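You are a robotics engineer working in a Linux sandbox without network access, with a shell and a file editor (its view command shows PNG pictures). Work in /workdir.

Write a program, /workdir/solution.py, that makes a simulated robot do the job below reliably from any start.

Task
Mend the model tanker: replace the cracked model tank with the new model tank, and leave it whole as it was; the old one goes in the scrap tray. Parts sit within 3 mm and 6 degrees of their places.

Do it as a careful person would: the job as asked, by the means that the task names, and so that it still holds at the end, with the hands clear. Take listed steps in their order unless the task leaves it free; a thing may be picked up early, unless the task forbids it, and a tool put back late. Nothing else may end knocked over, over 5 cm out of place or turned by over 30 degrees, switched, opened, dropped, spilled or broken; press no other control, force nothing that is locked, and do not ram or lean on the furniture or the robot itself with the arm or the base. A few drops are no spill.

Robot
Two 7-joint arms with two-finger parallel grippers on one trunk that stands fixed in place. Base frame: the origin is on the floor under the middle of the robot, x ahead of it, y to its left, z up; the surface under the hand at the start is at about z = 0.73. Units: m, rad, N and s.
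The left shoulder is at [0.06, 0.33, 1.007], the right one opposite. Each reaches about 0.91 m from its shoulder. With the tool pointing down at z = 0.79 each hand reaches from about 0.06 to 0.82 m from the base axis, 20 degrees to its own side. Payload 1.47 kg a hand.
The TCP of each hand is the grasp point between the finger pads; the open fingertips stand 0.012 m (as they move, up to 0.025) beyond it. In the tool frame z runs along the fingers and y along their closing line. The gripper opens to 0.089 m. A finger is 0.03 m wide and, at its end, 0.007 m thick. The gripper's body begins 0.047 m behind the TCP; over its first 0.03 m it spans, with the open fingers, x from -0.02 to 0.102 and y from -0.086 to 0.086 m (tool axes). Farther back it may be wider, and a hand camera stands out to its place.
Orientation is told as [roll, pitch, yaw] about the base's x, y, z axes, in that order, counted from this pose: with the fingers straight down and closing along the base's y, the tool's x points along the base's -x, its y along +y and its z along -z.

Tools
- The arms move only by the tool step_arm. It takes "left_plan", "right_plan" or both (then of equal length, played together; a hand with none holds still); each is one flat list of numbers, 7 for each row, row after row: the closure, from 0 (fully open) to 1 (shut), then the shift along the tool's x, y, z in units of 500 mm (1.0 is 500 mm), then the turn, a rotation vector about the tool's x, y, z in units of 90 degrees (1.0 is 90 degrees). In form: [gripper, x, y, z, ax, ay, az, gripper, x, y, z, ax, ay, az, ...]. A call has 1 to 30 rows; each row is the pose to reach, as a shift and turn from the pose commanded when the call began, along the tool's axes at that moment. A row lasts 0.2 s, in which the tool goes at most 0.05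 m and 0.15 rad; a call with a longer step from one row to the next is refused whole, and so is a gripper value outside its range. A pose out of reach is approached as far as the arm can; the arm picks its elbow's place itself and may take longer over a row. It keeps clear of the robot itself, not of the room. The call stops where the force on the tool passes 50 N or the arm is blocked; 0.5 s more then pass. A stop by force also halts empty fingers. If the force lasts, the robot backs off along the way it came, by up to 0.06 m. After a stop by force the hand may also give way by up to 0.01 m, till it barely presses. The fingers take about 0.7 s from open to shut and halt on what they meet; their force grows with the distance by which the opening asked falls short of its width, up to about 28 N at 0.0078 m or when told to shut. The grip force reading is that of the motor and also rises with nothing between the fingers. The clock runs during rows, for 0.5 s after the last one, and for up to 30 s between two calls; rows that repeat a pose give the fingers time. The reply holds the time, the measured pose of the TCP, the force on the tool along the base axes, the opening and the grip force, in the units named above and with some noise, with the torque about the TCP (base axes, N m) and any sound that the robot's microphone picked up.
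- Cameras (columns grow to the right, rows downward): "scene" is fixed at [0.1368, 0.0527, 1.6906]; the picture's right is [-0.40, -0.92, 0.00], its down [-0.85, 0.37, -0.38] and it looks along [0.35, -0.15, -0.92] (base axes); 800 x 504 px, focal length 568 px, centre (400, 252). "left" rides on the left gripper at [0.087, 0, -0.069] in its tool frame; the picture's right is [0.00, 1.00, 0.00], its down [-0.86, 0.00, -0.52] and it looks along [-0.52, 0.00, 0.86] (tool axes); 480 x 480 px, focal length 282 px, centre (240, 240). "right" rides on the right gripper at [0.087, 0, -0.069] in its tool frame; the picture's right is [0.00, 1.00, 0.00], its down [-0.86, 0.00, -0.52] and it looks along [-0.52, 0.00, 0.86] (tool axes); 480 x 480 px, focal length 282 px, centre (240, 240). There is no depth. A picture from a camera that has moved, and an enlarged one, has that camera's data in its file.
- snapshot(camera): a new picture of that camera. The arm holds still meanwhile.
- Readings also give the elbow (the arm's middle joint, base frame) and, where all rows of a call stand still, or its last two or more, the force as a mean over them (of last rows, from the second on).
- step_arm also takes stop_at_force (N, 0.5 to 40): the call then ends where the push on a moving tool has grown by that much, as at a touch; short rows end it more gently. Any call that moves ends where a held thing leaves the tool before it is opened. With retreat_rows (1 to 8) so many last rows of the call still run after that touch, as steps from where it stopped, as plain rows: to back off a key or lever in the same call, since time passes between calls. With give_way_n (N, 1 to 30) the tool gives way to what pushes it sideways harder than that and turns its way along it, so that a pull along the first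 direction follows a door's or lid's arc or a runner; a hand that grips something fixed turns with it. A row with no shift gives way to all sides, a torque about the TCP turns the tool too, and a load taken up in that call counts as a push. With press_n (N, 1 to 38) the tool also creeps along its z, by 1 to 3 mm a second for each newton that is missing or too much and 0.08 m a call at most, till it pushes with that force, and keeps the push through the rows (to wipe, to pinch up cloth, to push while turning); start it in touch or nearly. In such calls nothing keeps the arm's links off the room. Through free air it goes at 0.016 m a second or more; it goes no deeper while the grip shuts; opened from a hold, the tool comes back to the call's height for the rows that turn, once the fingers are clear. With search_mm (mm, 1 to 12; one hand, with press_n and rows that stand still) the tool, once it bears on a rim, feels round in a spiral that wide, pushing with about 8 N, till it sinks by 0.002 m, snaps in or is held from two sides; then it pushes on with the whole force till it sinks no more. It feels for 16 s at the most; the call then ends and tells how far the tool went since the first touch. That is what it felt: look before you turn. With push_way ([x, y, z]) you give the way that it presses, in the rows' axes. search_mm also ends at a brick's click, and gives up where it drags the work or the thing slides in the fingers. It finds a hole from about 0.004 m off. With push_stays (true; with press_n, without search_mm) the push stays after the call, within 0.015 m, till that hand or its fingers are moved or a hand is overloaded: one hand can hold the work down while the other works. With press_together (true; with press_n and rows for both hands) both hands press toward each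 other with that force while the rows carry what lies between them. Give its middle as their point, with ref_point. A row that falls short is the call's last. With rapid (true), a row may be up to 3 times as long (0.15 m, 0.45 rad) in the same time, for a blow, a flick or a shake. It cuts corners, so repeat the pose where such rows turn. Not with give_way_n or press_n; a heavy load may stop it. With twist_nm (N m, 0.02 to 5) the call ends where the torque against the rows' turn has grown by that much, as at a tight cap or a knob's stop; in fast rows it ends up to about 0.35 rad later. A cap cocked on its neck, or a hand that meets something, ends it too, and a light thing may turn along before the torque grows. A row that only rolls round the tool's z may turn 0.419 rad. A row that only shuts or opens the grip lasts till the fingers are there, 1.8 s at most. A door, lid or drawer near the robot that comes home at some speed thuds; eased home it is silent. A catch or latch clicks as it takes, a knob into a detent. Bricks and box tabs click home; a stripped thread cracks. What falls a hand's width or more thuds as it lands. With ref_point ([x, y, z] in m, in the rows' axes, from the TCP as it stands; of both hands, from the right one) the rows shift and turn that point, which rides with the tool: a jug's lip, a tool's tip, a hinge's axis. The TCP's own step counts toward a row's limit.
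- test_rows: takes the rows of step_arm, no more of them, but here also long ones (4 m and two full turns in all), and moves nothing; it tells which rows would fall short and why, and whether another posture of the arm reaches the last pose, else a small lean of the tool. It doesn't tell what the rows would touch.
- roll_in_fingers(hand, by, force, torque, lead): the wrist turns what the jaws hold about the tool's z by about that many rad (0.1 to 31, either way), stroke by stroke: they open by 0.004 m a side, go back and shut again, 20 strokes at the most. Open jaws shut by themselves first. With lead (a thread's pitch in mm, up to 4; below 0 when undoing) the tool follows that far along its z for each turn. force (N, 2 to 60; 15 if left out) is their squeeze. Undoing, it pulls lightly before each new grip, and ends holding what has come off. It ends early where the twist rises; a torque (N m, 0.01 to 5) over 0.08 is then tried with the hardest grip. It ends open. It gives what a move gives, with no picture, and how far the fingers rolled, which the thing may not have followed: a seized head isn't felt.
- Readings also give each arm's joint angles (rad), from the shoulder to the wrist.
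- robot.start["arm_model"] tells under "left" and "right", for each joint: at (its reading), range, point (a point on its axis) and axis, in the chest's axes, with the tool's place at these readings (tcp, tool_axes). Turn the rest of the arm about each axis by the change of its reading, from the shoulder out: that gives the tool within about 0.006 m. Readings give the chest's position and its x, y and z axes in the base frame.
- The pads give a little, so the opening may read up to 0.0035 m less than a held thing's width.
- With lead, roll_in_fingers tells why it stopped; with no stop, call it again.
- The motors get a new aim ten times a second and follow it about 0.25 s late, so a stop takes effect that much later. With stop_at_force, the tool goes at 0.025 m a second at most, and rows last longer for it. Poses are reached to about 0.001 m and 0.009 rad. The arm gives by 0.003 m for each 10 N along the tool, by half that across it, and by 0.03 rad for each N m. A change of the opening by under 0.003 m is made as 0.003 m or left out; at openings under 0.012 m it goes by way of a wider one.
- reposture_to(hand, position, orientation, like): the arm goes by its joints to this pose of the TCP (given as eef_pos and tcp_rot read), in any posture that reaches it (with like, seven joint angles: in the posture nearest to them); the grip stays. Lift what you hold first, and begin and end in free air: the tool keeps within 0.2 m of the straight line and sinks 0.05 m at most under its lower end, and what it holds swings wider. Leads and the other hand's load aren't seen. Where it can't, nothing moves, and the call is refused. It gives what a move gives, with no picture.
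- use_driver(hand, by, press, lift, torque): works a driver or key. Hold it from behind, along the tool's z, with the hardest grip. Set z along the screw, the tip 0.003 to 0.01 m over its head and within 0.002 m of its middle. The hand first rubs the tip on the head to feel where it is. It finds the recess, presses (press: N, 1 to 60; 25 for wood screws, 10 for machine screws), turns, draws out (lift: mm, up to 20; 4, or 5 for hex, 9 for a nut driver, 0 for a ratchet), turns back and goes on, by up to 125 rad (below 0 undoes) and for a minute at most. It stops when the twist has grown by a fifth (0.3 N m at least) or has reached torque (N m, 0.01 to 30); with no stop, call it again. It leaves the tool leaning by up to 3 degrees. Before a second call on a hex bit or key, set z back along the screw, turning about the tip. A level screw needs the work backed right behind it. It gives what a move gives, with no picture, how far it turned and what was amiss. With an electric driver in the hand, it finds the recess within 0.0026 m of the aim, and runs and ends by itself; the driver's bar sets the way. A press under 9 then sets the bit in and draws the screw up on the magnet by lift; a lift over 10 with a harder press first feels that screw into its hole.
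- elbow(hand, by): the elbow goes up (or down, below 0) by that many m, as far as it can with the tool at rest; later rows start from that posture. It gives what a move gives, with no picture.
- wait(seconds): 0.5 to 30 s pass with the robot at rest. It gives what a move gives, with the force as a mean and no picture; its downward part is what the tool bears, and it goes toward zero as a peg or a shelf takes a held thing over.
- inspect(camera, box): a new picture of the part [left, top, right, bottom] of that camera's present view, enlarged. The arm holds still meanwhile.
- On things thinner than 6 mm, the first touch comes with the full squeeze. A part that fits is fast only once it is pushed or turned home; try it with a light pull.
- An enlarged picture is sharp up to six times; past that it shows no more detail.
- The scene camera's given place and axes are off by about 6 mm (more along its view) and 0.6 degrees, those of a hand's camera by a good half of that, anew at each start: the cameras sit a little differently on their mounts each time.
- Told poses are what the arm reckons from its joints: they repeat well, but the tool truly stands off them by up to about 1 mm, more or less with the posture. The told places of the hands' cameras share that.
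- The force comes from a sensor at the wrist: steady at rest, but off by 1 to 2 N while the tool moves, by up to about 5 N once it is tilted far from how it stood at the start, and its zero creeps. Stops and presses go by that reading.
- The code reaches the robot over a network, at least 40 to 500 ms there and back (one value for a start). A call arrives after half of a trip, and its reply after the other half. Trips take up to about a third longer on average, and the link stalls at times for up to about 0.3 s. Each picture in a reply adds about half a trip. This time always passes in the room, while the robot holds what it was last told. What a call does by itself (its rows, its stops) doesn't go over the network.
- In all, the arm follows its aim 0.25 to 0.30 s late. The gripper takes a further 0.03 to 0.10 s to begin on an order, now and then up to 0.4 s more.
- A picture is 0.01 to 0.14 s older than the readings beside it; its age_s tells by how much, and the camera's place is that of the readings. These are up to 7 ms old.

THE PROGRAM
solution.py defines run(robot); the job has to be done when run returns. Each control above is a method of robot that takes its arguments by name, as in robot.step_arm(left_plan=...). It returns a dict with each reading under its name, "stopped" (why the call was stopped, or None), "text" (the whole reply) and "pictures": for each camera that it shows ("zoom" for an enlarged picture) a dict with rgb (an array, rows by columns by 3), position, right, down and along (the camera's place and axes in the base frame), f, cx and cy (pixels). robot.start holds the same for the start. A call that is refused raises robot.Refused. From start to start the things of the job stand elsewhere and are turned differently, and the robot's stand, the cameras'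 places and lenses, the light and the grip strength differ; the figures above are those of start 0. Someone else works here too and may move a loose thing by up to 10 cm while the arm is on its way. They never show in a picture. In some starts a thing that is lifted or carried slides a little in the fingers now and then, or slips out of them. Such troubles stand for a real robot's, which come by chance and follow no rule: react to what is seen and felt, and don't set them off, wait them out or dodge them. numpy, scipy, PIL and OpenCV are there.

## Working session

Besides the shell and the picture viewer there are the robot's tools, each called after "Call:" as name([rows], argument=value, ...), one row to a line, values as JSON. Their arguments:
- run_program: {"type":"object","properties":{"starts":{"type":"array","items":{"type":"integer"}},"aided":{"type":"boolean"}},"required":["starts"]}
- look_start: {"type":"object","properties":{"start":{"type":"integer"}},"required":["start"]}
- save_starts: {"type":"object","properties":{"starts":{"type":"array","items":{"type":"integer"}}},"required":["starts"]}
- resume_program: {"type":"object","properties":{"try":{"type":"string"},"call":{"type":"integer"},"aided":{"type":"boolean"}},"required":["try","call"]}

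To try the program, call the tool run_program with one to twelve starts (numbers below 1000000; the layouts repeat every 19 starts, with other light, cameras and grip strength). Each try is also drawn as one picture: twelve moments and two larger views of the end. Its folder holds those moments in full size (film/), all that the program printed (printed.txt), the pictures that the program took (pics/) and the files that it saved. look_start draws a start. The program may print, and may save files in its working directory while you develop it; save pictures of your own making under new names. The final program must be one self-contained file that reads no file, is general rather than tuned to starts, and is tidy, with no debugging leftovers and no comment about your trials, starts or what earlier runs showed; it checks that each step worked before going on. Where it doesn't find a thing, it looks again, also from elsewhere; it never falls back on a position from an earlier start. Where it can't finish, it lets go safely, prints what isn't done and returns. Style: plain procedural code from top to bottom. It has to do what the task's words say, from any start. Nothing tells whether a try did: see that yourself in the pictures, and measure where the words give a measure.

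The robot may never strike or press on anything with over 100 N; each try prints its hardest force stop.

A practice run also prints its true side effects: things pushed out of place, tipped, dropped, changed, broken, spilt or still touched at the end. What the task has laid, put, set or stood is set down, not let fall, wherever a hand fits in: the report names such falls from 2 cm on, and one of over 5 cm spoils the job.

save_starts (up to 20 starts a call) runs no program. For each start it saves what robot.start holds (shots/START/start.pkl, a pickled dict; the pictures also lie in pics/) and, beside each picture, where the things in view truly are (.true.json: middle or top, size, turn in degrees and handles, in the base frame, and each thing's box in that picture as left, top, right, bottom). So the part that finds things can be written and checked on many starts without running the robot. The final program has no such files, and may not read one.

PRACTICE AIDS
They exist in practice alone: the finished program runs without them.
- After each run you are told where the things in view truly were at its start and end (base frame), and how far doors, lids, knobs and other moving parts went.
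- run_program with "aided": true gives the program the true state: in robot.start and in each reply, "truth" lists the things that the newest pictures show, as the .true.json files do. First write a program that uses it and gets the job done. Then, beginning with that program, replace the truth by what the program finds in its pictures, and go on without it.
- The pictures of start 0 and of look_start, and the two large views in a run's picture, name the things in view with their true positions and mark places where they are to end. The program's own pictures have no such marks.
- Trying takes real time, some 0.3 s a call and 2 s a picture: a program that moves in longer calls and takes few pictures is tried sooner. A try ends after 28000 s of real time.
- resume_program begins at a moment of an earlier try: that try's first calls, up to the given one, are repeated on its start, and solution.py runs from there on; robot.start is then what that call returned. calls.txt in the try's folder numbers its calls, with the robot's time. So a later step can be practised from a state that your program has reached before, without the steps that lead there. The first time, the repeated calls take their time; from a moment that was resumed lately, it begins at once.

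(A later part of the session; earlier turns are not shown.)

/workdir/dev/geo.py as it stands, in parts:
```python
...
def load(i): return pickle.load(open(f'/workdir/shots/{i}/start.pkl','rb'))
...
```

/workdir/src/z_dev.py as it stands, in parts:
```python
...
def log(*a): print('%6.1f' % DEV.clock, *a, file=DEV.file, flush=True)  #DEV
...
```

```bash
cd /workdir; cat src/g_hands.py src/h_run.py src/z_dev.py
```

```text
# ---------------------------------------------------------------------------
# Moving about and looking
# ---------------------------------------------------------------------------

def travel(job, arm, target):
    """Goes to the target, rising first as far as is needed to pass over everything."""
    heights = cv2.dilate(relief(job), np.ones((5, 5), np.uint8))
    points = gripper_points(max(arm.opening, arm.asked))
    if arm.holds:
        points = np.vstack([points, apply(arm.holds.pose, arm.holds.bulk)])
    way = [arm.aim] + poses_between(arm, arm.aim, target, 8)
    lacks = [(12 - clearance(pose, points, heights), pose[2, 3]) for pose in way]
    level = max([height + lack for lack, height in lacks if lack > 0], default=0)
    corners = [drawn_in(arm, raised(pose, level - pose[2, 3])) for pose in (arm.aim, target) if pose[2, 3] < level]
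    move(job.robot, arm, *corners, target, pace=30 if arm.holds else 40)


def rest(job, arm):
    if not arm.resting:
        travel(job, arm, REST[arm.name])
        arm.resting = True


def go_to_look(job, arm, position):
    """Takes the empty hand to this position, with its camera looking straight down."""
    travel(job, arm, drawn_in(arm, hand_pose(position, -arm.side * QUARTER, 0.54)))
    if arm.asked < FULLY_OPEN:
        set_opening(job.robot, arm, FULLY_OPEN)


def look_around(job, place):
    """Four views of a place from four sides."""
    middle = np.r_[np.clip(place[:2], (400, -400), (760, 400)), job.level + 170]
    arm = max(job.arms, key=lambda arm: arm.side * middle[1])
    rest(job, other_arm(job, arm))
    views = []
    for ahead, aside in ((-80, 160), (80, 160), (80, 10), (-80, 10)):
        go_to_look(job, arm, middle + (ahead, aside * arm.side, 0))
        views.append(look(job, arm))
    return views


def hunt(job, part, wide_views):
    """Looks for a part that may lie any way up: where it was last known to be, and then anywhere."""
    place = where(part)[:3, 3]
    for reach in (200, 400):
        if reach > 200:
            place = next(tumbled_guesses(job, part, wide_views, GROUND[job.board].mean(0), reach))[0][:3, 3]
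        for _ in range(2):
            views = look_around(job, place)
            guesses = itertools.chain(upright_guesses(job, part, views, True), tumbled_guesses(job, part, views, place, 200))
            if not locate(job, part, views, guesses):
                break
            if norm(where(part)[:2, 3] - place[:2]) < 70:
                return locate(job, part, views, [])
            place = where(part)[:3, 3]
    return False


def survey(job):
    """Looks over the whole board with both cameras, each time from another place, and finds all loose things."""
    ahead, height = ((560, 1080), (500, 1040), (600, 1010))[job.surveys % 3]
    job.surveys += 1
    for arm in sorted(job.arms, key=lambda arm: arm.resting):
        if arm.mount is None:
            raise_elbow(job.robot, arm)
        go_to_look(job, arm, (ahead, 230 * arm.side, height))
        if arm.mount is None:
            calibrate(job.robot, arm)
    views = [look(job, arm) for arm in job.arms]
    map_board(job, views)
    for thing in job.things:
        lost = thing in job.parts and thing.pose is not None and not thing.found
        if not lost and (thing.on in (None, job.tray) or thing is job.ladder and job.chassis.found):
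            thing.found = locate(job, thing, views, upright_guesses(job, thing, views, anywhere=True))
    for part in job.parts:
        if not part.found and part.pose is not None and job.chassis.found:
            part.found = hunt(job, part, views)
    map_board(job, views)
    dump_map(job)  #DEV
    missing = [thing.name for thing in job.things if not thing.found]
    if missing:
        raise RuntimeError('not found: ' + ', '.join(missing))


def find(job, arm, thing):
    """Measures a thing, and what it is on, from where the hand is, or else from higher up."""
    for attempt in range(2):
        if attempt:
            move(job.robot, arm, drawn_in(arm, raised(arm.aim, 20)), drawn_in(arm, raised(arm.aim, 70)))
        views = [look(job, arm)]
        if all(locate(job, each, views, upright_guesses(job, each, views)) for each in (thing.on, thing) if each):
            return
    thing.found = thing not in job.parts
    raise RuntimeError(f'the {thing.name} is not where it was')


# ---------------------------------------------------------------------------
# Pressing with the fingertips
# ---------------------------------------------------------------------------

def touch(job, arm, tool):
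    """Lowers the shut fingertips until they touch, at about this pose.
    Gives the pose there and the force that is read in free air."""
    arm.asked = 0
    move(job.robot, arm, raised(tool, 30), pace=8)
    move(job.robot, arm, raised(tool, 10), pace=8)
    zero = arm.force
    touched = move(job.robot, arm, raised(tool, -7), pace=1.5, stop_at_force=3)
    log('touch', touched, 'dz %.1f' % (arm.pose[2, 3] - tool[2, 3]), force(arm))  #DEV
    if not touched:
        raise RuntimeError('the fingertips found nothing to press on')
    return arm.pose, zero


def bear_down(job, arm, contact, zero, push):
    """Presses with this force, or until a catch snaps. The fingertips neither slide nor drag anything along.

    The arm gives so much that rows cannot ask for its full force; the last of it is asked for as a force.
    """
    sounds, tip = len(job.heard), np.array([0, 0, tip_depth(0)])
    for _ in range(30):
        load, depth = arm.force - zero, contact[2, 3] - arm.aim[2, 3]
        if load[2] > push or 'snap' in job.heard[sounds:]:
            return
        if depth > 29:
            play(job.robot, arm, [arm.aim] * 5, press_n=push, push_way=(-arm.aim[2, :3]).tolist())
            arm.aim = raised(arm.aim, depth - min(depth * push / max(load[2], 1), 45))
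            return
        drift = apply(arm.pose, tip) - apply(contact, tip)
        step = np.r_[np.clip(0.3 * load[:2] - drift[:2], -1.5, 1.5), -np.clip(0.6 * (push - load[2]), 1, 3)]
        play(job.robot, arm, [frame(step) @ arm.aim] * 2)


def lift_off(job, arm, contact):
    move(job.robot, arm, contact, raised(contact, 12), pace=3)
    move(job.robot, arm, raised(arm.aim, 25), pace=8)
    arm.aim = arm.pose


def press_home(job, arm, strap):
    """Presses on a strap, ever harder, until it snaps in."""
    contact, zero = touch(job, arm, fingertips_on(apply(where(strap), np.array([0, 0, 52.9])), arm.aim))
    bear_down(job, arm, contact, zero, 38)
    log('   press', deg(change(contact, arm.pose)), force(arm))  #DEV
    lift_off(job, arm, contact)
    set_opening(job.robot, arm, FULLY_OPEN)


# ---------------------------------------------------------------------------
# Taking a part
# ---------------------------------------------------------------------------

def let_go(job, arm, carrier):
    """Opens the fingers and draws them up."""
    part, arm.holds = arm.holds, None
    put_on(part, carrier, where(part))
    set_opening(job.robot, arm, arm.grasp.opening)
    move(job.robot, arm, withdrawn(arm.aim, HOVER), pace=20)


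def comes_free(job, arm, tool, zero, heights):
    """Draws the held strap up to these heights. If the chassis still hangs on it, it is let down again."""
    if FORCE_HOLD and heights == [4.5]: return False  #DEV
    for height in heights:
        move(job.robot, arm, raised(tool, height), pace=1.5)
        log('   pull', height, force(arm), arm.heard[-1:])  #DEV
    if arm.force[2] > zero[2] - 2.5:
        return True
    move(job.robot, arm, tool, pace=1.5)
    return False


def unclip(job, arm, tool, zero):
    """Pulls the held strap out of its catch. If that lifts the chassis, the other hand holds it down."""
    if comes_free(job, arm, tool, zero, [4.5]) and comes_free(job, arm, tool, zero, [9]):
        return
    helper = other_arm(job, arm)
    cost, brace = hold_down_pose(job, helper, arm.holds, tool, relief(job))
    log('brace', cost, short(brace), np.round(apply(inv(where(job.chassis)), brace[:3, 3])))  #DEV
    if cost == np.inf:
        raise RuntimeError('no hand can hold the chassis down')
    helper.asked, aside = 0, frame((0, 60 * helper.side, 50)) @ brace
    travel(job, helper, aside)
    contact, unloaded = touch(job, helper, brace)
    for push, height in ((20, 14), (35, 25)):
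        bear_down(job, helper, contact, unloaded, push)
        free = comes_free(job, arm, tool, zero, [6, 10, height])
        if free:
            break
    lift_off(job, helper, contact)
    move(job.robot, helper, aside)
    rest(job, helper)
    if not free:
        raise RuntimeError(f'the {arm.holds.name} does not come out of its catch')


def reach_for(job, part, go_home):
    """Brings a hand above a part, wherever it has got to, in the grasp that suits its next move."""
    for _ in range(5):
        arm, grasp, _, _ = plan(job, part, go_home)
        rest(job, other_arm(job, arm))
        believed = where(part)
        arm.grasp, arm.asked = grasp, grasp.opening
        travel(job, arm, withdrawn(believed @ grasp.tool, HOVER))
        start = arm.aim
        find(job, arm, part)
        if agree(believed, where(part), 5, 0.08) and agree(start, arm.aim, 10, 0.1):
            return arm
    raise RuntimeError(f'the {part.name} does not keep its place')


def pick_up(job, part, go_home):
    """Takes a part and lifts it clear. Until that has worked, the tool's pose counts as a failure."""
    robot, arm = job.robot, reach_for(job, part, go_home)
    tool = where(part) @ arm.grasp.tool
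    job.failures.append(tool)
    move(robot, arm, withdrawn(tool, HOVER - 15))
    if move(robot, arm, tool, pace=5, stop_at_force=4) and arm.pose[2, 3] > tool[2, 3] + 3:
        raise RuntimeError(f'the fingers met something above the {part.name}')
    zero = arm.force
    set_opening(robot, arm, 0)
    if abs(arm.opening - arm.grasp.width) > 3:
        set_opening(robot, arm, arm.grasp.opening)
        raise RuntimeError(f'the fingers did not close on the {part.name}')
    clipped = part in job.straps and is_home(part, 8, 0.2)
    put_on(part, arm, where(part))
    part.pose = frame((0, -apply(part.pose, arm.grasp.point)[1], 0)) @ part.pose
    arm.holds, part.placed = part, False
    try:
        if clipped:
            unclip(job, arm, tool, zero)
    except RuntimeError:
        if arm.holds:
            let_go(job, arm, job.chassis)
        raise
    move(robot, arm, raised(tool, 9), pace=1.5)
    move(robot, arm, raised(tool, HOVER), pace=12)
    look(job, arm)
    job.failures.pop()


# ---------------------------------------------------------------------------
# Putting a part down
# ---------------------------------------------------------------------------

RIM = 6.0
SIDE_STEPS = [(0, 0), (0, 0.6), (0, -0.6), (1, 1.1), (-1, -1.1), (-1.5, 0.3), (1.5, -0.3)]


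def stand(job, arm, goal):
    """Lowers the held part until it stands at the goal."""
    tool = goal @ inv(arm.holds.pose)
    touched = move(job.robot, arm, raised(tool, HOVER - 10), raised(tool, 5), pace=5, stop_at_force=3)
    touched = touched or move(job.robot, arm, raised(tool, -12), pace=1.2, stop_at_force=2.5)
    log('stand', touched, 'dz %.1f' % (arm.pose[2, 3] - tool[2, 3]))  #DEV
    if not touched or arm.pose[2, 3] > tool[2, 3] + (9 if arm.holds is job.ladder else 4):
        raise RuntimeError(f'the {arm.holds.name} found no firm place to stand')


def enter(job, arm, seat, side_step):
    """Leads the held part into its seat on the chassis. Tells whether it went in.

    Its foot goes in aslant, a corner first and well inside the rim; that corner then
    moves up against the rim, which lines the two up, and the part comes upright.
    """
    robot, part, chassis = job.robot, arm.holds, job.chassis

    def tool(signs, out, height, roll, pitch):
        corner = np.r_[np.multiply(part.peg, signs), 0]
        shift = corner + np.sign(corner) * out + (*side_step, height)
        turn = (-signs[1] * part.slant[0] * roll, signs[0] * part.slant[1] * pitch, 0)
        return where(chassis) @ seat @ frame(shift, turn) @ frame(-corner) @ inv(part.pose)

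    def height(signs):
        return apply(inv(where(chassis) @ seat) @ where(part), np.r_[np.multiply(part.peg, signs), 0])[2]

    corners = list(itertools.product((-1, 1), repeat=2))
    slanted = np.array([tool(signs, 0, RIM, 1, 1) for signs in corners])
    signs = corners[efforts(arm, slanted, gripper_points(part.bulk[:, 1].max() * 2), relief(job)).argmin()]
    move(robot, arm, tool(signs, -2, RIM + 4, 1, 1), pace=4)
    believed, views = where(chassis), [look(job, arm)]
    locate(job, chassis, views, upright_guesses(job, chassis, views))
    if not agree(believed, where(chassis), 4, 0.05):
        raise RuntimeError('the chassis has moved')
    move(robot, arm, tool(signs, -2, RIM + 2, 1, 1), pace=2)
    move(robot, arm, tool(signs, -2, RIM - 2.3, 1, 1), pace=1, stop_at_force=2.5)
    depth = height(signs)
    log('enter', signs, side_step, 'depth %.1f' % depth, 'at', deg(change(tool(signs, -2, RIM - 2.3, 1, 1) @ part.pose, where(part))), force(arm))  #DEV
    move(robot, arm, tool(signs, 1.5, depth, 1, 1), pace=1)
    log('   side', force(arm))  #DEV
    move(robot, arm, tool(signs, 1.5, depth - 0.3, 0, 1), tool(signs, 1.2, depth - 0.6, 0, 0), pace=2)
    log('   upright', force(arm))  #DEV
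    touched = move(robot, arm, tool(signs, 0.8, -9, 0, 0), pace=1, stop_at_force=4)
    log('   down %.1f' % height((0, 0)), force(arm))  #DEV
    if not touched:
        raise RuntimeError(f'the {part.name} found nothing to sit on')
    return height((0, 0)) < 2.8


def fit_in(job, arm, goal):
    """Puts the held part into its seat on the chassis, feeling for it from side to side."""
    seat = inv(where(job.chassis)) @ goal
    above = raised(goal, RIM + 5) @ inv(arm.holds.pose)
    move(job.robot, arm, raised(above, arm.aim[2, 3] - above[2, 3] - 4))
    if move(job.robot, arm, above, pace=5, stop_at_force=6):
        raise RuntimeError(f'the {arm.holds.name} met something above its seat')
    for side_step in SIDE_STEPS:
        if enter(job, arm, seat, side_step):
            return
        move(job.robot, arm, raised(arm.aim, 6), pace=2)
    raise RuntimeError(f'the {arm.holds.name} does not go into its seat')


def carry(job, arm, go_home):
    """Carries the held part to above its goal, wherever that has got to. Gives the goal and what it lies on."""
    part = arm.holds
    for _ in range(5):
        _, _, goal, carrier = plan(job, part, go_home)
        DEV.carrying = part  #DEV
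        travel(job, arm, raised(goal, HOVER) @ inv(part.pose))
        DEV.carrying = None  #DEV
        if carrier is None:
            look(job, arm)
            return goal, carrier
        believed = where(carrier)
        find(job, arm, carrier)
        goal = where(carrier) @ inv(believed) @ goal
        if agree(raised(goal, HOVER), where(part), 10, 0.1):
            return goal, carrier
    raise RuntimeError(f'the {carrier.name} does not keep its place')


def set_down(job, arm, go_home):
    """Puts the held part at its goal and looks whether it is where it should be."""
    part = arm.holds
    goal, carrier = carry(job, arm, go_home)
    job.failures.append(goal @ arm.grasp.tool)
    job.heard.clear()
    if carrier is job.chassis:
        fit_in(job, arm, goal)
    else:
        stand(job, arm, goal)
    let_go(job, arm, carrier)
    clips = carrier is job.chassis and part in job.straps
    if clips and job.heard[-1:] != ['snap']:
        press_home(job, arm, part)
    find(job, arm, part)
    log('placed' if carrier else 'parked', part.name, carrier and deg(min((change(h, where(part)) for h in homes(part)), key=norm)))  #DEV
    if clips and job.heard[-1:] != ['snap']:
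        raise RuntimeError(f'the {part.name} has not snapped in')
    if carrier and not (is_home(part, 2.5, 0.06) if carrier is job.chassis else is_home(part, 15, 0.2)):
        raise RuntimeError(f'the {part.name} does not sit in its place')
    part.placed = carrier is not None
    job.failures.pop()


# ---------------------------------------------------------------------------
# The job
# ---------------------------------------------------------------------------

def next_move(job):
    """The part to move next and whether it is to go home or aside; None when all are in place.

    The parts go home in their order, and before each, whatever is above it on the chassis comes off.
    A part that doesn't stand upright on the board, as after a fall, is seen to first.
    """
    due = next((part for part in job.parts if not part.placed), None)
    if due is None:
        return None
    above = [part for part in job.parts[job.parts.index(due) + 1:]
             if part.on is job.chassis and job.chassis in (due.on, due.home) and not (part in job.straps and due in job.straps)]
    astray = [part for part in job.parts if part.on is None and (part.pose[2, 2] < 0.995 or part.pose[2, 3] > job.level + 5)]
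    part = (astray + above[::-1] + [due])[0]
    return part, part is due and not above


def clear_hands(job):
    """Draws the hands up from the work, and stands on the board what they hold."""
    for arm in job.arms:
        if arm.aim[2, 3] < job.level + 160:
            move(job.robot, arm, withdrawn(arm.aim, 25), drawn_in(arm, withdrawn(arm.aim, HOVER)), pace=5)
    for arm in job.arms:
        if arm.holds:
            rest(job, other_arm(job, arm))
            set_down(job, arm, go_home=False)


def give_up(job):
    """Lowers what is still held onto whatever is under it, and lets go."""
    for arm in job.arms:
        if arm.holds:
            move(job.robot, arm, raised(arm.aim, TABLE - arm.aim[2, 3]), pace=3, stop_at_force=3)
            let_go(job, arm, None)
        rest(job, arm)


def run(robot):
    job = new_job(robot)
    start_log(job)  #DEV
    for _ in range(12):
        try:
            clear_hands(job)
            survey(job)
            if next_move(job) is None:
                print('The tanker is mended.')
                log('END')  #DEV
                return
            for part, go_home in itertools.islice(iter(lambda: next_move(job), None), 16):
                log('====', part.name, go_home)  #DEV
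                pick_up(job, part, go_home)
                set_down(job, part.on, go_home)
        except (RuntimeError, robot.Refused) as trouble:
            print('Trouble:', trouble)
            log('TROUBLE', trouble)  #DEV
    try:
        give_up(job)
    except (RuntimeError, robot.Refused) as trouble:
        print('Trouble:', trouble)
    missing = [part.name for part in job.parts if not (part.placed and part.found)]
    print('Not in place: ' + ', '.join(missing) if missing else 'All parts were put in place, but the last look failed.')
    log('END GAVE UP')  #DEV


import pickle, copy  #DEV
FORCE_HOLD = False  #DEV
DROPS, DROP_P = 0, {}  #DEV
np.set_printoptions(precision=2, suppress=True, linewidth=220)  #DEV
DEV = Record(n=0, clock=0, verbose=True, job=None, file=None, calls=0, truth={}, reply=None, carrying=None, drops=0)  #DEV
def deg(v): return np.r_[v[:3], np.degrees(v[3:])]  #DEV
def short(p): return None if p is None else np.round(np.r_[p[:3, 3], np.degrees(np.arctan2(p[1, 0], p[0, 0])), np.degrees(np.arccos(np.clip(p[2, 2], -1, 1)))], 1)  #DEV
def force(arm): return 'F %s' % DEV.reply[arm.name + '_wrist_force']  #DEV
def log(*a): print('%6.1f' % DEV.clock, *a, file=DEV.file, flush=True)  #DEV
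class Spy:  #DEV
    def __init__(s, r): s.r = r; s.Refused = r.Refused; s.start = r.start  #DEV
    def __getattr__(s, n):  #DEV
        def call(**k):  #DEV
            part, DEV.carrying = DEV.carrying, None  #DEV
            if n == 'step_arm' and part and DEV.drops < DROPS and DEV.rng.random() < DROP_P.get(part.name.split()[-1], 0) and not getattr(part, 'dropped', 0) > DEV.rng.random():  #DEV
                (key, p), = k.items(); p = np.reshape(p, (-1, 7)); i = DEV.rng.integers(max(1, len(p) - 1)); p = p[:i + 3].copy(); p[i:, 0] = max(0, 1 - (part.on.grasp.width + 6) / 89)  #DEV
                s.r.step_arm(**{key: p.ravel().tolist()}); rep = s.r.step_arm(**{key: [1, 0, 0, 0, 0, 0, 0]}); DEV.calls += 2; DEV.drops += 1; part.dropped = .8  #DEV
                log('DROP', part.name); rep = dict(rep, stopped='the held thing left the tool')  #DEV
            else: rep = getattr(s.r, n)(**k); DEV.calls += 1  #DEV
            t = rep.get('truth')  #DEV
            if t: watch(t['things'] if isinstance(t, dict) else t)  #DEV
            if t: DEV.truth = t['things'] if isinstance(t, dict) else t  #DEV
            return rep  #DEV
        return call  #DEV
def watch(ts):  #DEV
    now = {}  #DEV
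    for t in ts:  #DEV
        if 'centre' in t and 'board' not in t['name']: now.setdefault(t['name'], []).append(np.r_[np.array(t['centre']) * 1000, t['yaw'], t['tilt']])  #DEV
    if getattr(DEV, 'now', None) is None or str(now) != DEV.now: DEV.now = str(now); print('%6.1f' % DEV.clock, 'c%d' % DEV.calls, *['%s %s' % (k[-13:], np.array(v).round().astype(int).tolist()) for k, v in sorted(now.items())], file=open('truth.txt', 'a'))  #DEV
def start_log(job): DEV.job = job; DEV.file = open('log.txt', 'w'); job.robot = Spy(job.robot); DEV.rng = np.random.default_rng(int(job.robot.start['pictures']['scene']['rgb'][:50].sum()))  #DEV
def versus(thing, pose):  #DEV
    key = {'chassis': 'chassis', 'scrap tray': 'scrap tray', 'cracked tank': 'cracked', 'new tank': 'new model', 'ladder': 'ladder'}.get(thing.name, 'strap')  #DEV
    c = [(np.array(t['centre']) * 1000, t['yaw'], t['tilt']) for t in DEV.truth if key in t['name'] and 'centre' in t]  #DEV
    if not c or pose is None: return ''  #DEV
    p = corners_of(thing.shape); m = apply(pose, (p.min(0) + p.max(0)) / 2); c = min(c, key=lambda c: norm(c[0] - m))  #DEV
    return 'ERR %s yaw %.1f tilt %s' % (np.round(m - c[0], 1), (short(pose)[3] - c[1] + 90) % 180 - 90, c[2])  #DEV
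def trace(arm, reply):  #DEV
    DEV.clock = reply['clock']; DEV.reply = reply  #DEV
    snd = [l for l in reply['text'].splitlines() if l.startswith('heard')]  #DEV
    log('      c%d' % DEV.calls, arm.name, np.round(arm.pose[:3, 3], 1), 'off', np.round(arm.pose[:3, 3] - arm.aim[:3, 3], 1), 'F', reply[arm.name + '_wrist_force'], 'open', round(arm.opening, 1), 'elb', reply[arm.name + '_elbow'][1], snd or '', (reply['stopped'] or '').replace('the force on the tool changed by as much as was asked', 'touch').split('; the commanded')[0][:200])  #DEV
def keep(view):  #DEV
    v = copy.copy(view); v.rgb = view.rgb.astype('u1'); j = copy.copy(DEV.job)  #DEV
    if j: j.robot = None  #DEV
    pickle.dump((v, j), open('view%03d.pkl' % DEV.n, 'wb')); log('view', DEV.n, 'c%d' % DEV.calls); DEV.n += 1  #DEV
def dump_map(job): cv2.imwrite('map%d.png' % job.surveys, (job.free * 150 + job.board * 80).astype('u1')[::-1, ::-1])  #DEV
def log_plan(job, part, best, arm, g, goal, carrier): log('plan', part.name, '%.1f' % best, arm.name, 'tilt %.2f %.2f' % tuple(np.arccos(min(1, -(p @ g.tool)[2, 2])) for p in (where(part), goal)), 'w %.0f c %.0f' % (g.width, g.cost), 'cam', np.sign(g.tool[0, 0]), 'to', short(goal), carrier and carrier.name, 'stretch', [round(stretch(arm, raised(p @ g.tool, HOVER))) for p in (where(part), goal)])  #DEV
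```

View /workdir/start0/pics/000_scene.png

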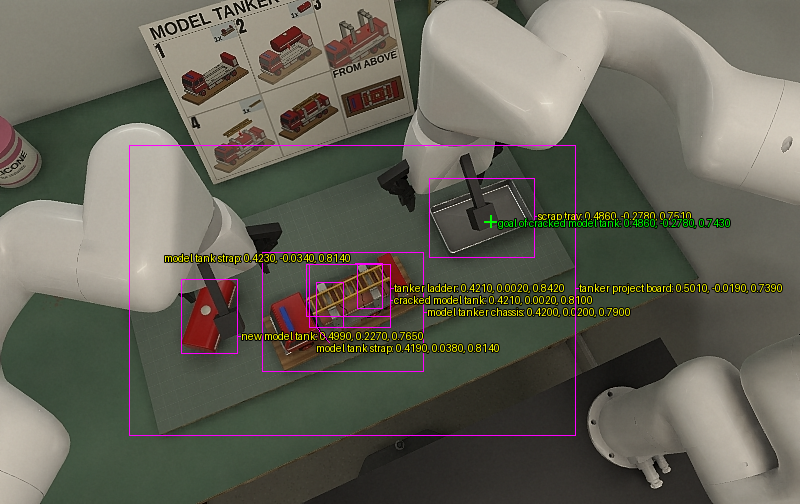

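```bash
cd /workdir; cat dev/lib.py dev/show.py; dev/sum.sh 021; ls runs/021_start1 | head -70; cat runs/021_start1/truth.txt | tail -8
```

```text
import glob, pickle, sys, json, time
import numpy as np
from PIL import Image
np.set_printoptions(precision=2, suppress=True, linewidth=220)
src = ''.join(open(f).read() for f in sorted(glob.glob('/workdir/src/[a-z]_*.py')))
exec(compile(src, 'src', 'exec'))
def LD(f): return pickle.load(open('/workdir/runs/' + f + '.pkl', 'rb'))
NOM = np.eye(4); NOM[:3, :3] = Rotation.from_matrix(np.c_[[0, 1, 0], [-0.856, 0, -0.517], [-0.517, 0, 0.856]]).as_matrix(); NOM[:3, 3] = [87, 0, -69.5]
def oldview(p):
    T = np.eye(4); T[:3, :3] = Rotation.from_matrix(np.c_[p['right'], p['down'], p['along']]).as_matrix(); T[:3, 3] = np.array(p['position']) * 1000
    return Record(rgb=p['rgb'].astype('f4'), f=p['f'], centre=np.array([p['cx'], p['cy']]) - .5, tool=T @ inv(NOM), opening=p.get('opening', .0888) * 1000)
def deg(v): return np.r_[v[:3], np.degrees(v[3:])]
def overlay(view, items, others=(), z=1):
    im = np.clip(view.rgb, 0, 255).astype('u1')
    if z > 1: im = cv2.resize(im, None, fx=z, fy=z, interpolation=cv2.INTER_CUBIC)
    for k, (s, p) in enumerate(items):
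        pts, n, c = outline(view, s, p, [o for j, o in enumerate(items) if j != k] + list(others), 4)
        for q, m in zip((project(view, pts) + .5) * z - .5, n):
            im[int(round(q[1])), int(round(q[0]))] = (0, 255, 255)
    return im
def sheet(ims, cols=3, out='/workdir/v/a.png'):
    h = max(i.shape[0] for i in ims); w = max(i.shape[1] for i in ims); rows = -(-len(ims) // cols)
    M = np.zeros((rows * h, cols * w, 3), 'u1')
    for k, i in enumerate(ims): M[k // cols * h:k // cols * h + i.shape[0], k % cols * w:k % cols * w + i.shape[1]] = i if i.ndim == 3 else i[..., None]
    Image.fromarray(M).save(out)
def LV(run, n): return pickle.load(open(f'/workdir/runs/{run}/view{n:03d}.pkl', 'rb'))[0]
def truth(k):
    t = {}
    for c in ('scene', 'left', 'right'):
        for x in json.load(open(f'/workdir/shots/{k}/pics/000_{c}.true.json'))['things']:
            if 'centre' in x: t[x['name']] = frame((x['centre'][0] * 1000, x['centre'][1] * 1000, 739), (0, 0, np.radians(x['yaw'])))
    t['model tanker chassis'] = t['model tanker chassis'] @ frame((18, 0, 0)); return t
def survey_views(k):
    vs = []
    for j, n in enumerate((0, 3)):
        v = LV(f'009_start{k}', n); v.arm.mount = pickle.load(open(f'runs/009_start{k}/mounts.pkl', 'rb'))[j]; v.rgb = v.rgb.astype('f4')
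        v.own = [(gripper_shape(v.opening), v.tool)]; sort_colours(v, 739); vs.append(v)
    return vs
def paint(v):
    col = dict(red=(255, 0, 0), pink=(255, 150, 150), wood=(150, 90, 30), yellow=(255, 255, 0), blue=(0, 0, 255), silver=(130, 130, 130), tin=(110, 110, 160), board=(0, 110, 0))
    return np.clip(sum(v.colours[c][..., None] * np.array(x) for c, x in col.items()), 0, 255).astype('u1')
exec(open('/workdir/dev/lib.py').read())
run = sys.argv[1]; ims = []
for n in sys.argv[2:]:
    v, j = pickle.load(open(f'/workdir/runs/{run}/view{int(n):03d}.pkl', 'rb'))
    eye = inv(camera_of(v)) if v.arm.mount is not None else None
    items = [(s, eye @ p) for s, p in bodies(j) + v.own[1:]] if eye is not None else []
    im = overlay(v, items, [(s, eye @ p) for s, p in v.own[:1]]) if items else v.rgb.copy()
    cv2.putText(im, n, (5, 470), 0, .7, (255, 0, 255), 2); ims.append(im)
sheet(ims, min(4, len(ims)))
== 021_start1

 10.6 ladder False R.0 R.0 st-0.7 pk 
 51.7 rear strap False R.0 <pop> p4.5:0.2 p9:0.2 R.0 st-0.2 pk 
 79.2 front strap False R.2 p4.5:-5.8 BR p6:-8.0 <pop> p10:0.2 p14:0.3 R.2 !! the front strap slipped out of the fingers {front s0.47} 
 184.6 cracked tank True R.0 R.0 !! the cracked tank slipped out of the fingers {cracked s0.04} !! stopped in row 5 (right hand): the arm was blocked; the commanded pose is now the measured one {cracked s0.04} {cracked s0.00} !! not found: cracked tank {cracked s0.05} !! stopped in row 5 (right hand): the arm was blocked; the commanded pose is now the measured one {cracked s0.05} {cracked s0.09} !! not found: cracked tank {cracked s0.06} {cracked s0.00} !! not found: cracked tank {cracked s0.05} {cracked s0.06} !! not found: cracked tank {scrap s0.48} {front s0.49} {cracked s0.05} {cracked s0.05} !! not found: cracked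 tank {cracked s0.04} {cracked s0.00} !! not found: cracked tank !! stopped in row 3 (right hand): the arm was blocked; the commanded pose is now the measured one {scrap s0.49} !! stopped in row 3 (right hand): the arm was blocked; the commanded pose is now the measured one END GAVE UP
== 021_start2

 13.5 ladder False L.0 L.0 !! the ladder slipped out of the fingers 
 88.6 rear strap False R.0 <pop> p4.5:0.2 p9:-0.1 R.0 !! the rear strap slipped out of the fingers {rear s0.08} {rear s0.00} !! not found: rear strap {rear s0.09} {rear s0.00} !! not found: rear strap {rear s0.07} !! stopped in row 23 (right hand): the arm was blocked; the commanded pose is now the measured one {rear s0.08} !! stopped in row 20 (right hand): the arm was blocked (forearm on something outside); the commanded pose is now the measured one !! stopped in row 3 (right hand): the arm was blocked; the commanded pose is now the measured one !! stopped in row 5 (right hand): the arm was blocked (forearm on something outside); the commanded pose is now the measured one !! stopped in row 2 (right hand): the arm was blocked; the commanded pose is now the measured one {rear s0.08} {rear s0.08} !! not found: rear strap {rear s0.08} {rear s0.13} !! not found: rear strap {rear s0.09} {rear s0.06} !! not found: rear strap END GAVE UP
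calls.txt
film
film.png
log.txt
map1.png
map10.png
map2.png
map4.png
map6.png
map7.png
map8.png
map9.png
pics
printed.txt
solution.py
truth.txt
view000.pkl
view001.pkl
view002.pkl
view003.pkl
view004.pkl
view005.pkl
view006.pkl
view007.pkl
view008.pkl
view009.pkl
view010.pkl
view011.pkl
view012.pkl
view013.pkl
view014.pkl
view015.pkl
view016.pkl
view017.pkl
view018.pkl
view019.pkl
view020.pkl
view021.pkl
view022.pkl
view023.pkl
view024.pkl
view025.pkl
view026.pkl
view027.pkl
view028.pkl
view029.pkl
view030.pkl
view031.pkl
view032.pkl
view033.pkl
view034.pkl
view035.pkl
view036.pkl
view037.pkl
view038.pkl
view039.pkl
view040.pkl
view041.pkl
view042.pkl
view043.pkl
view044.pkl
view045.pkl
view046.pkl
view047.pkl
view048.pkl
view049.pkl
view050.pkl
view051.pkl
view052.pkl
view053.pkl
 539.7 c258 ed model tank [[585, -268, 789, 130, 0]] el tank strap [[538, 132, 769, -92, 0], [512, 70, 769, -91, 0]] anker chassis [[660, -56, 790, -91, 0]] ew model tank [[652, 235, 765, -124, 0]] scrap tray [[562, -328, 751, -91, 0]] tanker ladder [[511, -73, 744, 89, 0]] anker leaflet [[894, 20, 863, -81, 0]]  resin bottle [[1027, -477, 792, -98, 0]]
 541.5 c260 ed model tank [[585, -268, 789, 130, 0]] el tank strap [[538, 132, 769, -92, 0], [512, 70, 769, -91, 0]] anker chassis [[660, -56, 790, -91, 0]] ew model tank [[652, 235, 765, -124, 0]] scrap tray [[562, -328, 751, -91, 0]] tanker ladder [[511, -73, 744, 89, 0]]
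 543.4 c262 ed model tank [[585, -268, 789, 130, 0]] el tank strap [[538, 132, 769, -92, 0], [512, 70, 769, -91, 0]] anker chassis [[660, -56, 790, -91, 0]] ew model tank [[652, 235, 765, -124, 0]] scrap tray [[562, -328, 751, -91, 0]] tanker ladder [[511, -73, 744, 89, 0]] anker leaflet [[894, 20, 863, -81, 0]]  resin bottle [[1027, -477, 792, -98, 0]]
 554.5 c264 ed model tank [[585, -268, 789, 130, 0]] el tank strap [[538, 132, 769, -92, 0], [512, 70, 769, -91, 0]] anker chassis [[660, -56, 790, -91, 0]] ew model tank [[652, 235, 765, -124, 0]] scrap tray [[562, -328, 751, -91, 0]] tanker ladder [[511, -73, 744, 89, 0]] anker leaflet [[894, 20, 863, -81, 0]]  resin bottle [[997, -572, 792, -118, 0]]  resin bottle [[1027, -477, 792, -98, 0]]
 556.8 c266 ed model tank [[585, -268, 789, 130, 0]] el tank strap [[538, 132, 769, -92, 0], [512, 70, 769, -91, 0]] anker chassis [[660, -56, 790, -91, 0]] ew model tank [[652, 235, 765, -124, 0]] scrap tray [[562, -328, 751, -91, 0]] tanker ladder [[511, -73, 744, 89, 0]] anker leaflet [[894, 20, 863, -81, 0]]
 561.2 c270 ed model tank [[585, -268, 789, 130, 0]] el tank strap [[538, 132, 769, -92, 0], [512, 70, 769, -91, 0]] anker chassis [[660, -56, 790, -91, 0]] ew model tank [[652, 235, 765, -124, 0]] scrap tray [[562, -328, 751, -91, 0]] tanker ladder [[511, -73, 744, 89, 0]]
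 588.6 c278 ed model tank [[585, -268, 789, 130, 0]] el tank strap [[538, 132, 769, -92, 0], [512, 70, 769, -91, 0]] anker chassis [[660, -56, 790, -91, 0]] ew model tank [[652, 235, 765, -124, 0]] scrap tray [[562, -328, 751, -91, 0]] tanker ladder [[511, -73, 744, 89, 0]] anker leaflet [[894, 20, 863, -81, 0]]
 601.8 c283 ed model tank [[585, -268, 789, 130, 0]] el tank strap [[538, 132, 769, -92, 0], [512, 70, 769, -91, 0]] anker chassis [[660, -56, 790, -91, 0]] ew model tank [[652, 235, 765, -124, 0]] scrap tray [[562, -328, 751, -91, 0]] tanker ladder [[511, -73, 744, 89, 0]]
```

```bash
cd /workdir; grep -h -E "board 0" runs/021_start2/log.txt | head -2; grep -h -B1 -E "c[0-9]+ .*blocked" runs/021_start2/log.txt | cut -c1-220; echo; grep -h -E "board 0" runs/021_start1/log.txt | head -2; grep -h -B1 -E "c[0-9]+ .*blocked" runs/021_start1/log.txt | cut -c1-220; cat dev/t7.py; python - <<'P'
import pickle
s=pickle.load(open('/workdir/shots/0/start.pkl','rb'))
print(s['arm_model']['right'])
P
```

```text
  13.5 board 0.71 [520.  30.] -1.0
  13.5 board 0.72 [520.  30.] -1.0
 300.1       c110 left [ 328.9  400.  1057.1] off [-1.1  0.   0.1] F [0.1, -0.1, 0.3] open 88.8 elb 0.2772  
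 305.6       c111 right [ 666.  -279.7  925.1] off [-14.   -0.5  15.8] F [-0.4, -0.1, -0.5] open 88.8 elb -0.4131  stopped in row 23 (right hand): the arm was blocked
--
 345.3       c125 left [ 329.6  400.6 1056.3] off [-0.4  0.6 -0.7] F [-0.1, -0.2, 0.0] open 88.8 elb 0.289  
 350.1       c126 right [ 638.5 -231.6  944.3] off [-41.5 -23.3  35.1] F [-0.6, 0.4, -0.6] open 88.8 elb -0.4228  stopped in row 20 (right hand): the arm was blocked (forearm on something outside)
 350.1 TROUBLE stopped in row 20 (right hand): the arm was blocked (forearm on something outside); the commanded pose is now the measured one
 352.4       c127 right [ 627.2 -227.3  962.7] off [  67.2    2.7 -117.3] F [-0.2, 0.1, -0.7] open 88.8 elb -0.4151  stopped in row 3 (right hand): the arm was blocked
 352.4 TROUBLE stopped in row 3 (right hand): the arm was blocked; the commanded pose is now the measured one
 355.1       c128 right [ 542.8 -227.6 1013.4] off [ 42.8   2.4 -26.6] F [-0.5, 0.6, -0.5] open 88.8 elb -0.4061  stopped in row 5 (right hand): the arm was blocked (forearm on something outside)
 355.1 TROUBLE stopped in row 5 (right hand): the arm was blocked (forearm on something outside); the commanded pose is now the measured one
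 357.4       c129 right [ 576.  -230.5 1014.3] off [-24.   -0.5   4.3] F [-0.2, 0.2, -0.8] open 88.8 elb -0.408  stopped in row 2 (right hand): the arm was blocked

  10.6 board 0.73 [576. -66.] -1.0
  10.6 board 0.74 [576. -66.] -1.0
 246.2    merits [0.42 0.41 0.4  0.39 0.39 0.39 0.38 0.38 0.38 0.38]
 258.0       c129 right [ 512.9 -471.3  910.6] off [ 1.5 21.1  0.6] F [-0.6, -0.4, 0.3] open 88.8 elb -0.3459  stopped in row 5 (right hand): the arm was blocked
--
 327.6    merits [0.41 0.39 0.38 0.38 0.38 0.37 0.37 0.37 0.37 0.36]
 339.1       c164 right [ 515.1 -472.8  910.6] off [-2.4 23.   0.4] F [-0.7, -0.3, 0.0] open 88.8 elb -0.327  stopped in row 5 (right hand): the arm was blocked
--
 586.6 view 100 c276
 588.6       c277 right [ 514.8 -456.9  910.6] off [-139.    -1.1   -0.2] F [-0.5, -0.2, -0.1] open 88.8 elb -0.4739  stopped in row 3 (right hand): the arm was blocked
--
 603.8 view 103 c284
 605.2       c285 right [ 537.2 -457.   910.7] off [-116.6   -1.2    0.1] F [-0.2, 0.2, 0.4] open 88.8 elb -0.4891  stopped in row 3 (right hand): the arm was blocked
exec(open('/workdir/dev/lib.py').read())
DEV.file = open('/tmp/log.txt', 'w')
def true_job(k):
    st = pickle.load(open(f'shots/{k}/start.pkl', 'rb')); t = truth(k)
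    job = new_job(Record(start=st))
    for thing, n in ((job.chassis, 'model tanker chassis'), (job.tray, 'scrap tray'), (job.parts[1], 'new model tank')):
        thing.pose, thing.found = t[n], True
    b = ([x for kk in (k, k + 19) for c in ('scene', 'left', 'right') for x in json.load(open(f'/workdir/shots/{kk}/pics/000_{c}.true.json'))['things'] if 'board' in x['name'] and 'centre' in x] + [dict(centre=(.64, -.09), yaw=-88)])[0]
    job.on_board = (GROUND - np.array(b['centre'][:2]) * 1000) @ frame(turn=(0, 0, np.radians(b['yaw'] + 90)))[:2, :2]
    job.board = (abs(job.on_board) < (160, 380)).all(-1); job.free = job.board.copy()
    return job
def plan_all(job):
    out = []
    for _ in range(16):
        if not next_move(job): break
        part, home = next_move(job)
        try: arm, grasp, goal, carrier = plan(job, part, home)
        except RuntimeError as e: out.append('FAIL ' + str(e)); break
        o = f'{part.name[:3]}:{arm.name[0]}' + '%.0f' % (10 * np.arccos(min(1, -(where(part) @ grasp.tool)[2, 2]))) + ('c%.0f' % grasp.cost if grasp.cost else '')
        if part in job.straps and part.on is job.chassis:
            cost, brace = hold_down_pose(job, other_arm(job, arm), part, where(part) @ grasp.tool, relief(job, part))
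            o += f'[{cost:.0f} x{apply(inv(where(job.chassis)), brace[:3, 3])[0]:.0f}]'
        if carrier is job.chassis and part not in job.tanks and not agree(goal, homes(part)[0], 1, .1): o += 'FLIP'
        out.append(o)
        put_on(part, carrier, goal); part.placed = carrier is not None
        for a in job.arms: a.resting = a is not arm
    return out
if __name__ == '__main__' and sys.argv[0].endswith('t7.py'):
  for k in range(19):
    t0 = time.time(); job = true_job(k); t1 = time.time()
    print(k, *plan_all(job), '%.1f %.1f' % (t1 - t0, time.time() - t1))
  print([len(p.grasps) for p in job.parts])
{'at': [1.46922, -0.3536, -0.87965, 2.0286, -0.27716, 1.35263, -2.45882], 'range': [[-3.05433, 3.05433], [-2.02458, 2.05949], [-3.05433, 3.05433], [-0.05236, 3.15905], [-3.05433, 3.05433], [-1.65806, 3.10669], [-3.05433, 3.05433]], 'point': [[0.06, -0.33, 0.0], [0.06, -0.33, 0.0], [0.0497, -0.4309, 0.2749], [0.0931, -0.4038, 0.2865], [0.3785, -0.1991, 0.285], [0.3785, -0.1991, 0.285], [0.4374, -0.1512, 0.188]], 'axis': [[0.0, 0.0, 1.0], [-0.9949, 0.1013, 0.0], [-0.0351, -0.3445, 0.9381], [-0.5609, 0.7837, 0.2668], [0.7574, 0.6159, -0.2167], [-0.631, 0.7758, -0.0004], [0.0001, -0.0004, -1.0]], 'slides': [False, False, False, False, False, False, False], 'tcp': [0.4374, -0.1512, 0.0382], 'tool_axes': [[-1.0, 0.0, -0.0001], [0.0, 1.0, -0.0004], [0.0001, -0.0004, -1.0]]}
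```

```bash
cd /workdir; for d in runs/018_start* runs/019_start* runs/020_start*; do python - $d <<'P'
import sys,re
try: L=open(sys.argv[1]+'/log.txt').read()
except: sys.exit()
e={'left':[], 'right':[]}
for m in re.finditer(r'c\d+ (left|right) \[\s*(\S+)\s+(\S+)\s+(\S+)\s*\].* elb (\S+)',L): e[m.group(1)].append(float(m.group(5)))
b=re.search(r'board \S+ (\[.*?\]) (\S+)',L)
if e['right']: print(sys.argv[1], b and b.groups(), 'R', min(e['right']), max(e['right']), 'L', min(e['left']), max(e['left']), 'blocked' in L)
P
done
```

```text
runs/018_start10 None R -0.3479 -0.2179 L 0.2179 0.453 False
runs/018_start11 None R -0.351 -0.2369 L 0.2019 0.344 False
runs/018_start14 None R -0.3398 -0.1591 L 0.1889 0.4021 False
runs/018_start15 None R -0.3291 -0.2597 L 0.1968 0.3511 False
runs/018_start16 None R -0.3419 -0.2829 L 0.2339 0.368 False
runs/018_start17 None R -0.363 -0.165 L 0.107 0.472 False
runs/018_start18 None R -0.3551 -0.1559 L 0.1819 0.3569 False
runs/018_start19 None R -0.3361 -0.2659 L 0.2488 0.5122 False
runs/018_start6 None R -0.377 -0.1209 L 0.2762 0.38 True
runs/018_start7 None R -0.3549 -0.146 L 0.187 0.3951 False
runs/018_start8 None R -0.34 -0.1709 L 0.2921 0.329 False
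runs/018_start9 None R -0.3432 -0.192 L 0.202 0.3919 False
runs/020_start16 ('[512. -46.]', '1.0') R -0.5569 -0.192 L 0.1921 0.5529 False
runs/020_start6 ('[648.   6.]', '1.0') R -0.3379 -0.1679 L 0.2231 0.3282 FalseTraceback (most recent call last):
  File "<stdin>", line 7, in <module>
ValueError: min() iterable argument is empty
```

View /workdir/runs/021_start2/film.png

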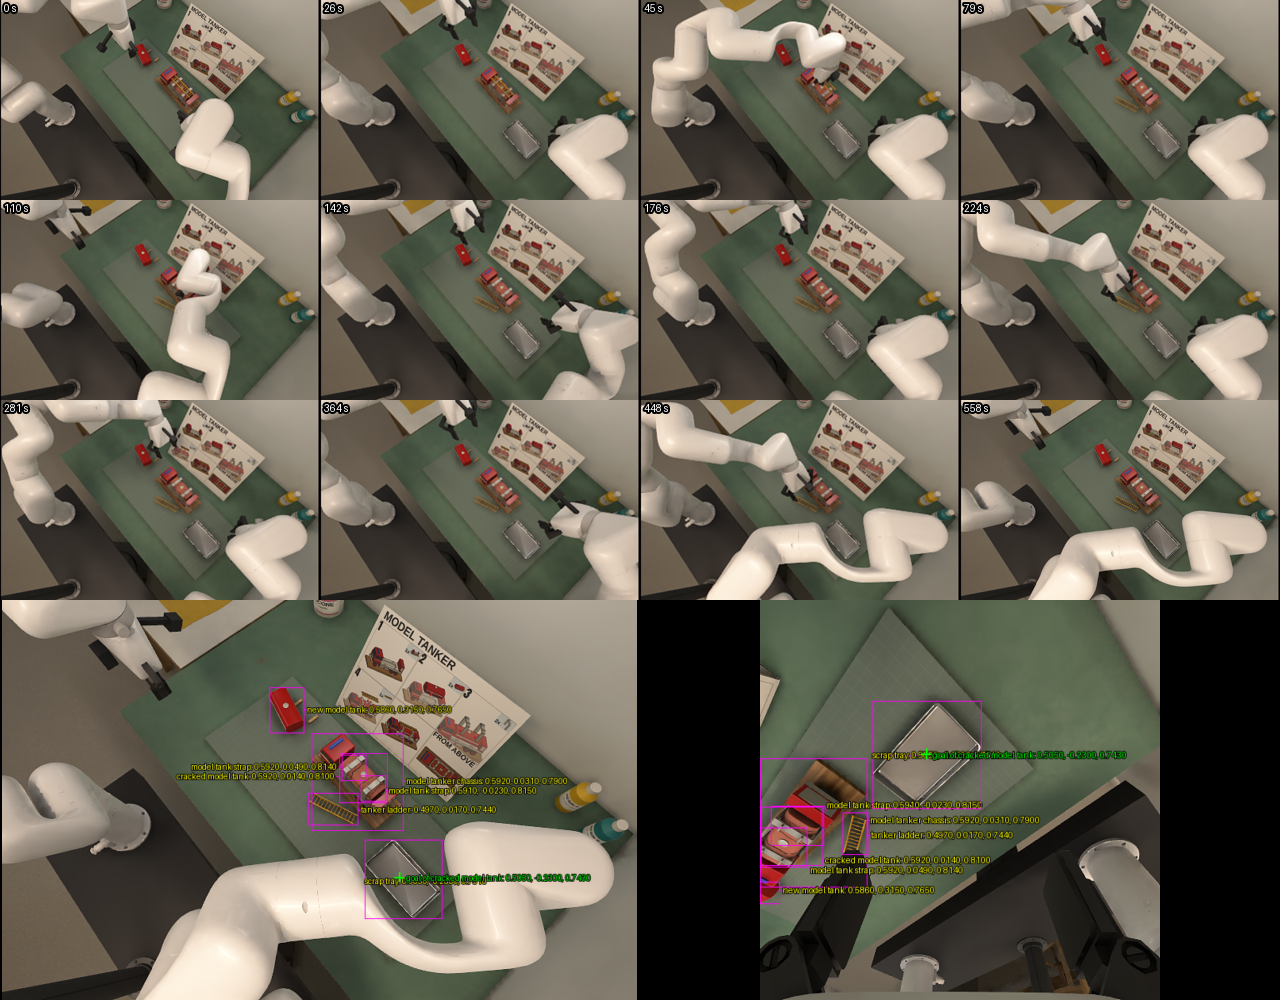

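```bash
cd /workdir; grep -E "blocked" runs/018_start6/log.txt | cut -c1-250; ls runs/021_start2/film; grep -n -E "c1(0[5-9]|1[0-3]) " runs/021_start2/calls.txt | cut -c1-200; sed -n 105,130p runs/021_start2/calls.txt | cut -c1-160
```

```text
 383.4       c212 right [704.3  31.9 865.9] off [ 5.7  4.8 38.9] F [-0.7, -0.9, 3.2] open 0.0 elb -0.1881  stopped in row 2 (right hand): the arm was blocked
 383.4 TROUBLE stopped in row 2 (right hand): the arm was blocked; the commanded pose is now the measured one
00_0s.png
01_26s.png
02_45s.png
03_79s.png
04_110s.png
05_142s.png
06_176s.png
07_224s.png
08_281s.png
09_364s.png
10_448s.png
11_558s.png
105 280.6 s snapshot
106 282.9 s step_arm
107 283.4 s snapshot
108 285.7 s step_arm
109 286.1 s snapshot
110 300.1 s step_arm
111 305.6 s step_arm
112 307.4 s step_arm
113 312.0 s step_arm
114 312.4 s snapshot
115 313.1 s snapshot
116 320.7 s step_arm
117 322.7 s step_arm
118 323.1 s snapshot
119 325.4 s step_arm
120 325.9 s snapshot
121 328.0 s step_arm
122 328.4 s snapshot
123 330.8 s step_arm
124 331.2 s snapshot
125 345.3 s step_arm
126 350.1 s step_arm
127 352.4 s step_arm
128 355.1 s step_arm
129 357.4 s step_arm
130 358.9 s step_arm
```

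```bash
cd /workdir; for d in 020_start16 021_start2; do python - runs/$d <<'P'
import sys,re
L=open(sys.argv[1]+'/log.txt').read(); last={}
for m in re.finditer(r'(c\d+) (left|right) \[\s*(\S+)\s+(\S+)\s+(\S+?)\s*\].* elb (\S+)',L):
    c,a,x,y,z,e=m.groups(); e=float(e)
    if abs(e-last.get(a,0))>.015: print(c,a[0],'%.0f,%.0f,%.0f'%(float(x),float(y),float(z)),'e%.0f'%(e*1000),end=' | '); last[a]=e
print('\n')
P
done
```

```text
c1 l 520,221,1080 e319 | c6 r 521,-220,1080 e-319 | c14 l 511,16,959 e266 | c15 l 496,-46,924 e242 | c23 l 584,70,827 e261 | c30 l 329,400,1056 e352 | c31 r 506,-78,894 e-290 | c36 l 485,52,911 e305 | c37 l 485,-9,892 e287 | c51 l 484,51,912 e305 | c52 l 330,401,1056 e349 | c56 r 608,-219,849 e-332 | c63 r 485,-13,892 e-279 | c68 l 470,95,914 e310 | c84 l 330,400,1056 e348 | c88 r 441,112,902 e-208 | c96 r 497,-46,885 e-315 | c104 r 507,-305,843 e-347 | c106 r 504,-308,788 e-370 | c109 r 504,-308,843 e-348 | c111 r 500,-309,1060 e-296 | c112 l 512,265,838 e308 | c120 l 495,-46,886 e207 | c134 l 331,399,1058 e473 | c135 r 414,190,845 e-200 | c143 r 486,-12,891 e-368 | c147 r 488,-18,842 e-406 | c152 r 486,-12,835 e-364 | c167 r 608,-218,849 e-403 | c175 r 508,-81,894 e-326 | c179 r 506,-74,844 e-303 | c184 r 508,-81,838 e-325 | c199 r 581,63,868 e-269 | c208 r 496,-47,923 e-388 | c222 r 499,-227,1041 e-557 | c224 l 501,230,1040 e553 | 

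c1 l 520,220,1080 e319 | c6 r 520,-220,1081 e-319 | c14 l 587,49,952 e247 | c15 l 593,12,924 e228 | c24 l 490,39,893 e282 | c26 l 501,230,1040 e331 | c28 r 500,-230,1040 e-342 | c31 r 500,-310,1060 e-325 | c36 l 570,49,910 e296 | c38 l 411,49,908 e312 | c40 l 330,400,1058 e247 | c41 r 592,-25,894 e-254 | c52 r 563,25,904 e-238 | c53 r 595,-194,995 e-332 | c54 r 600,-230,1009 e-357 | c56 l 600,230,1010 e340 | c59 r 500,-310,1059 e-304 | c60 l 483,185,909 e323 | c64 l 643,36,909 e289 | c68 l 662,268,909 e357 | c72 l 759,135,910 e307 | c76 l 561,230,1079 e335 | c77 r 560,-230,1080 e-339 | c80 r 500,-310,1060 e-304 | c85 l 643,35,910 e284 | c87 l 483,35,909 e301 | c89 l 680,281,910 e358 | c93 l 761,150,912 e312 | c97 l 500,230,1038 e330 | c98 r 500,-230,1040 e-327 | c101 r 500,-310,1060 e-304 | c106 l 643,33,910 e275 | c108 l 482,35,909 e299 | c110 l 329,400,1057 e277 | c111 r 666,-280,925 e-413 | c112 r 600,-232,1009 e-384 | c113 l 600,229,1011 e328 | c116 r 500,-310,1060 e-264 | c121 l 644,35,909 e271 | c123 l 482,34,909 e297 | c126 r 638,-232,944 e-423 | c128 r 543,-228,1013 e-406 | c131 l 559,228,1080 e328 | c134 r 500,-310,1060 e-120 | c137 l 643,185,909 e304 | c139 l 643,34,909 e257 | c141 l 483,35,910 e293 | c144 r 680,-211,909 e-224 | c146 r 760,-222,909 e-291 | c148 r 754,-91,909 e-241 | c150 r 680,-61,909 e-178 | c152 r 500,-229,1040 e-247 | c153 l 500,230,1040 e346 | c156 r 500,-309,1060 e-110 | c157 l 482,185,910 e328 | c159 l 643,185,910 e281 | c161 l 643,34,910 e240 | c163 l 484,34,910 e287 | c165 l 330,400,1057 e339 | c166 r 680,-237,909 e-226 | c168 r 759,-246,910 e-298 | c170 r 756,-113,908 e-243 | c172 r 680,-87,910 e-177 | c174 r 600,-230,1010 e-224 | c175 l 601,230,1011 e305 | c178 r 500,-311,1060 e-109 | c179 l 483,185,909 e328 | c181 l 643,185,911 e276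 | c183 l 643,35,910 e229 | c185 l 484,34,909 e285 | c187 l 330,400,1057 e349 | c188 r 680,-246,909 e-229 | c190 r 758,-255,909 e-303 | c192 r 757,-121,909 e-249 | c194 r 680,-95,909 e-179 | c196 r 500,-310,1059 e-120 | 
```

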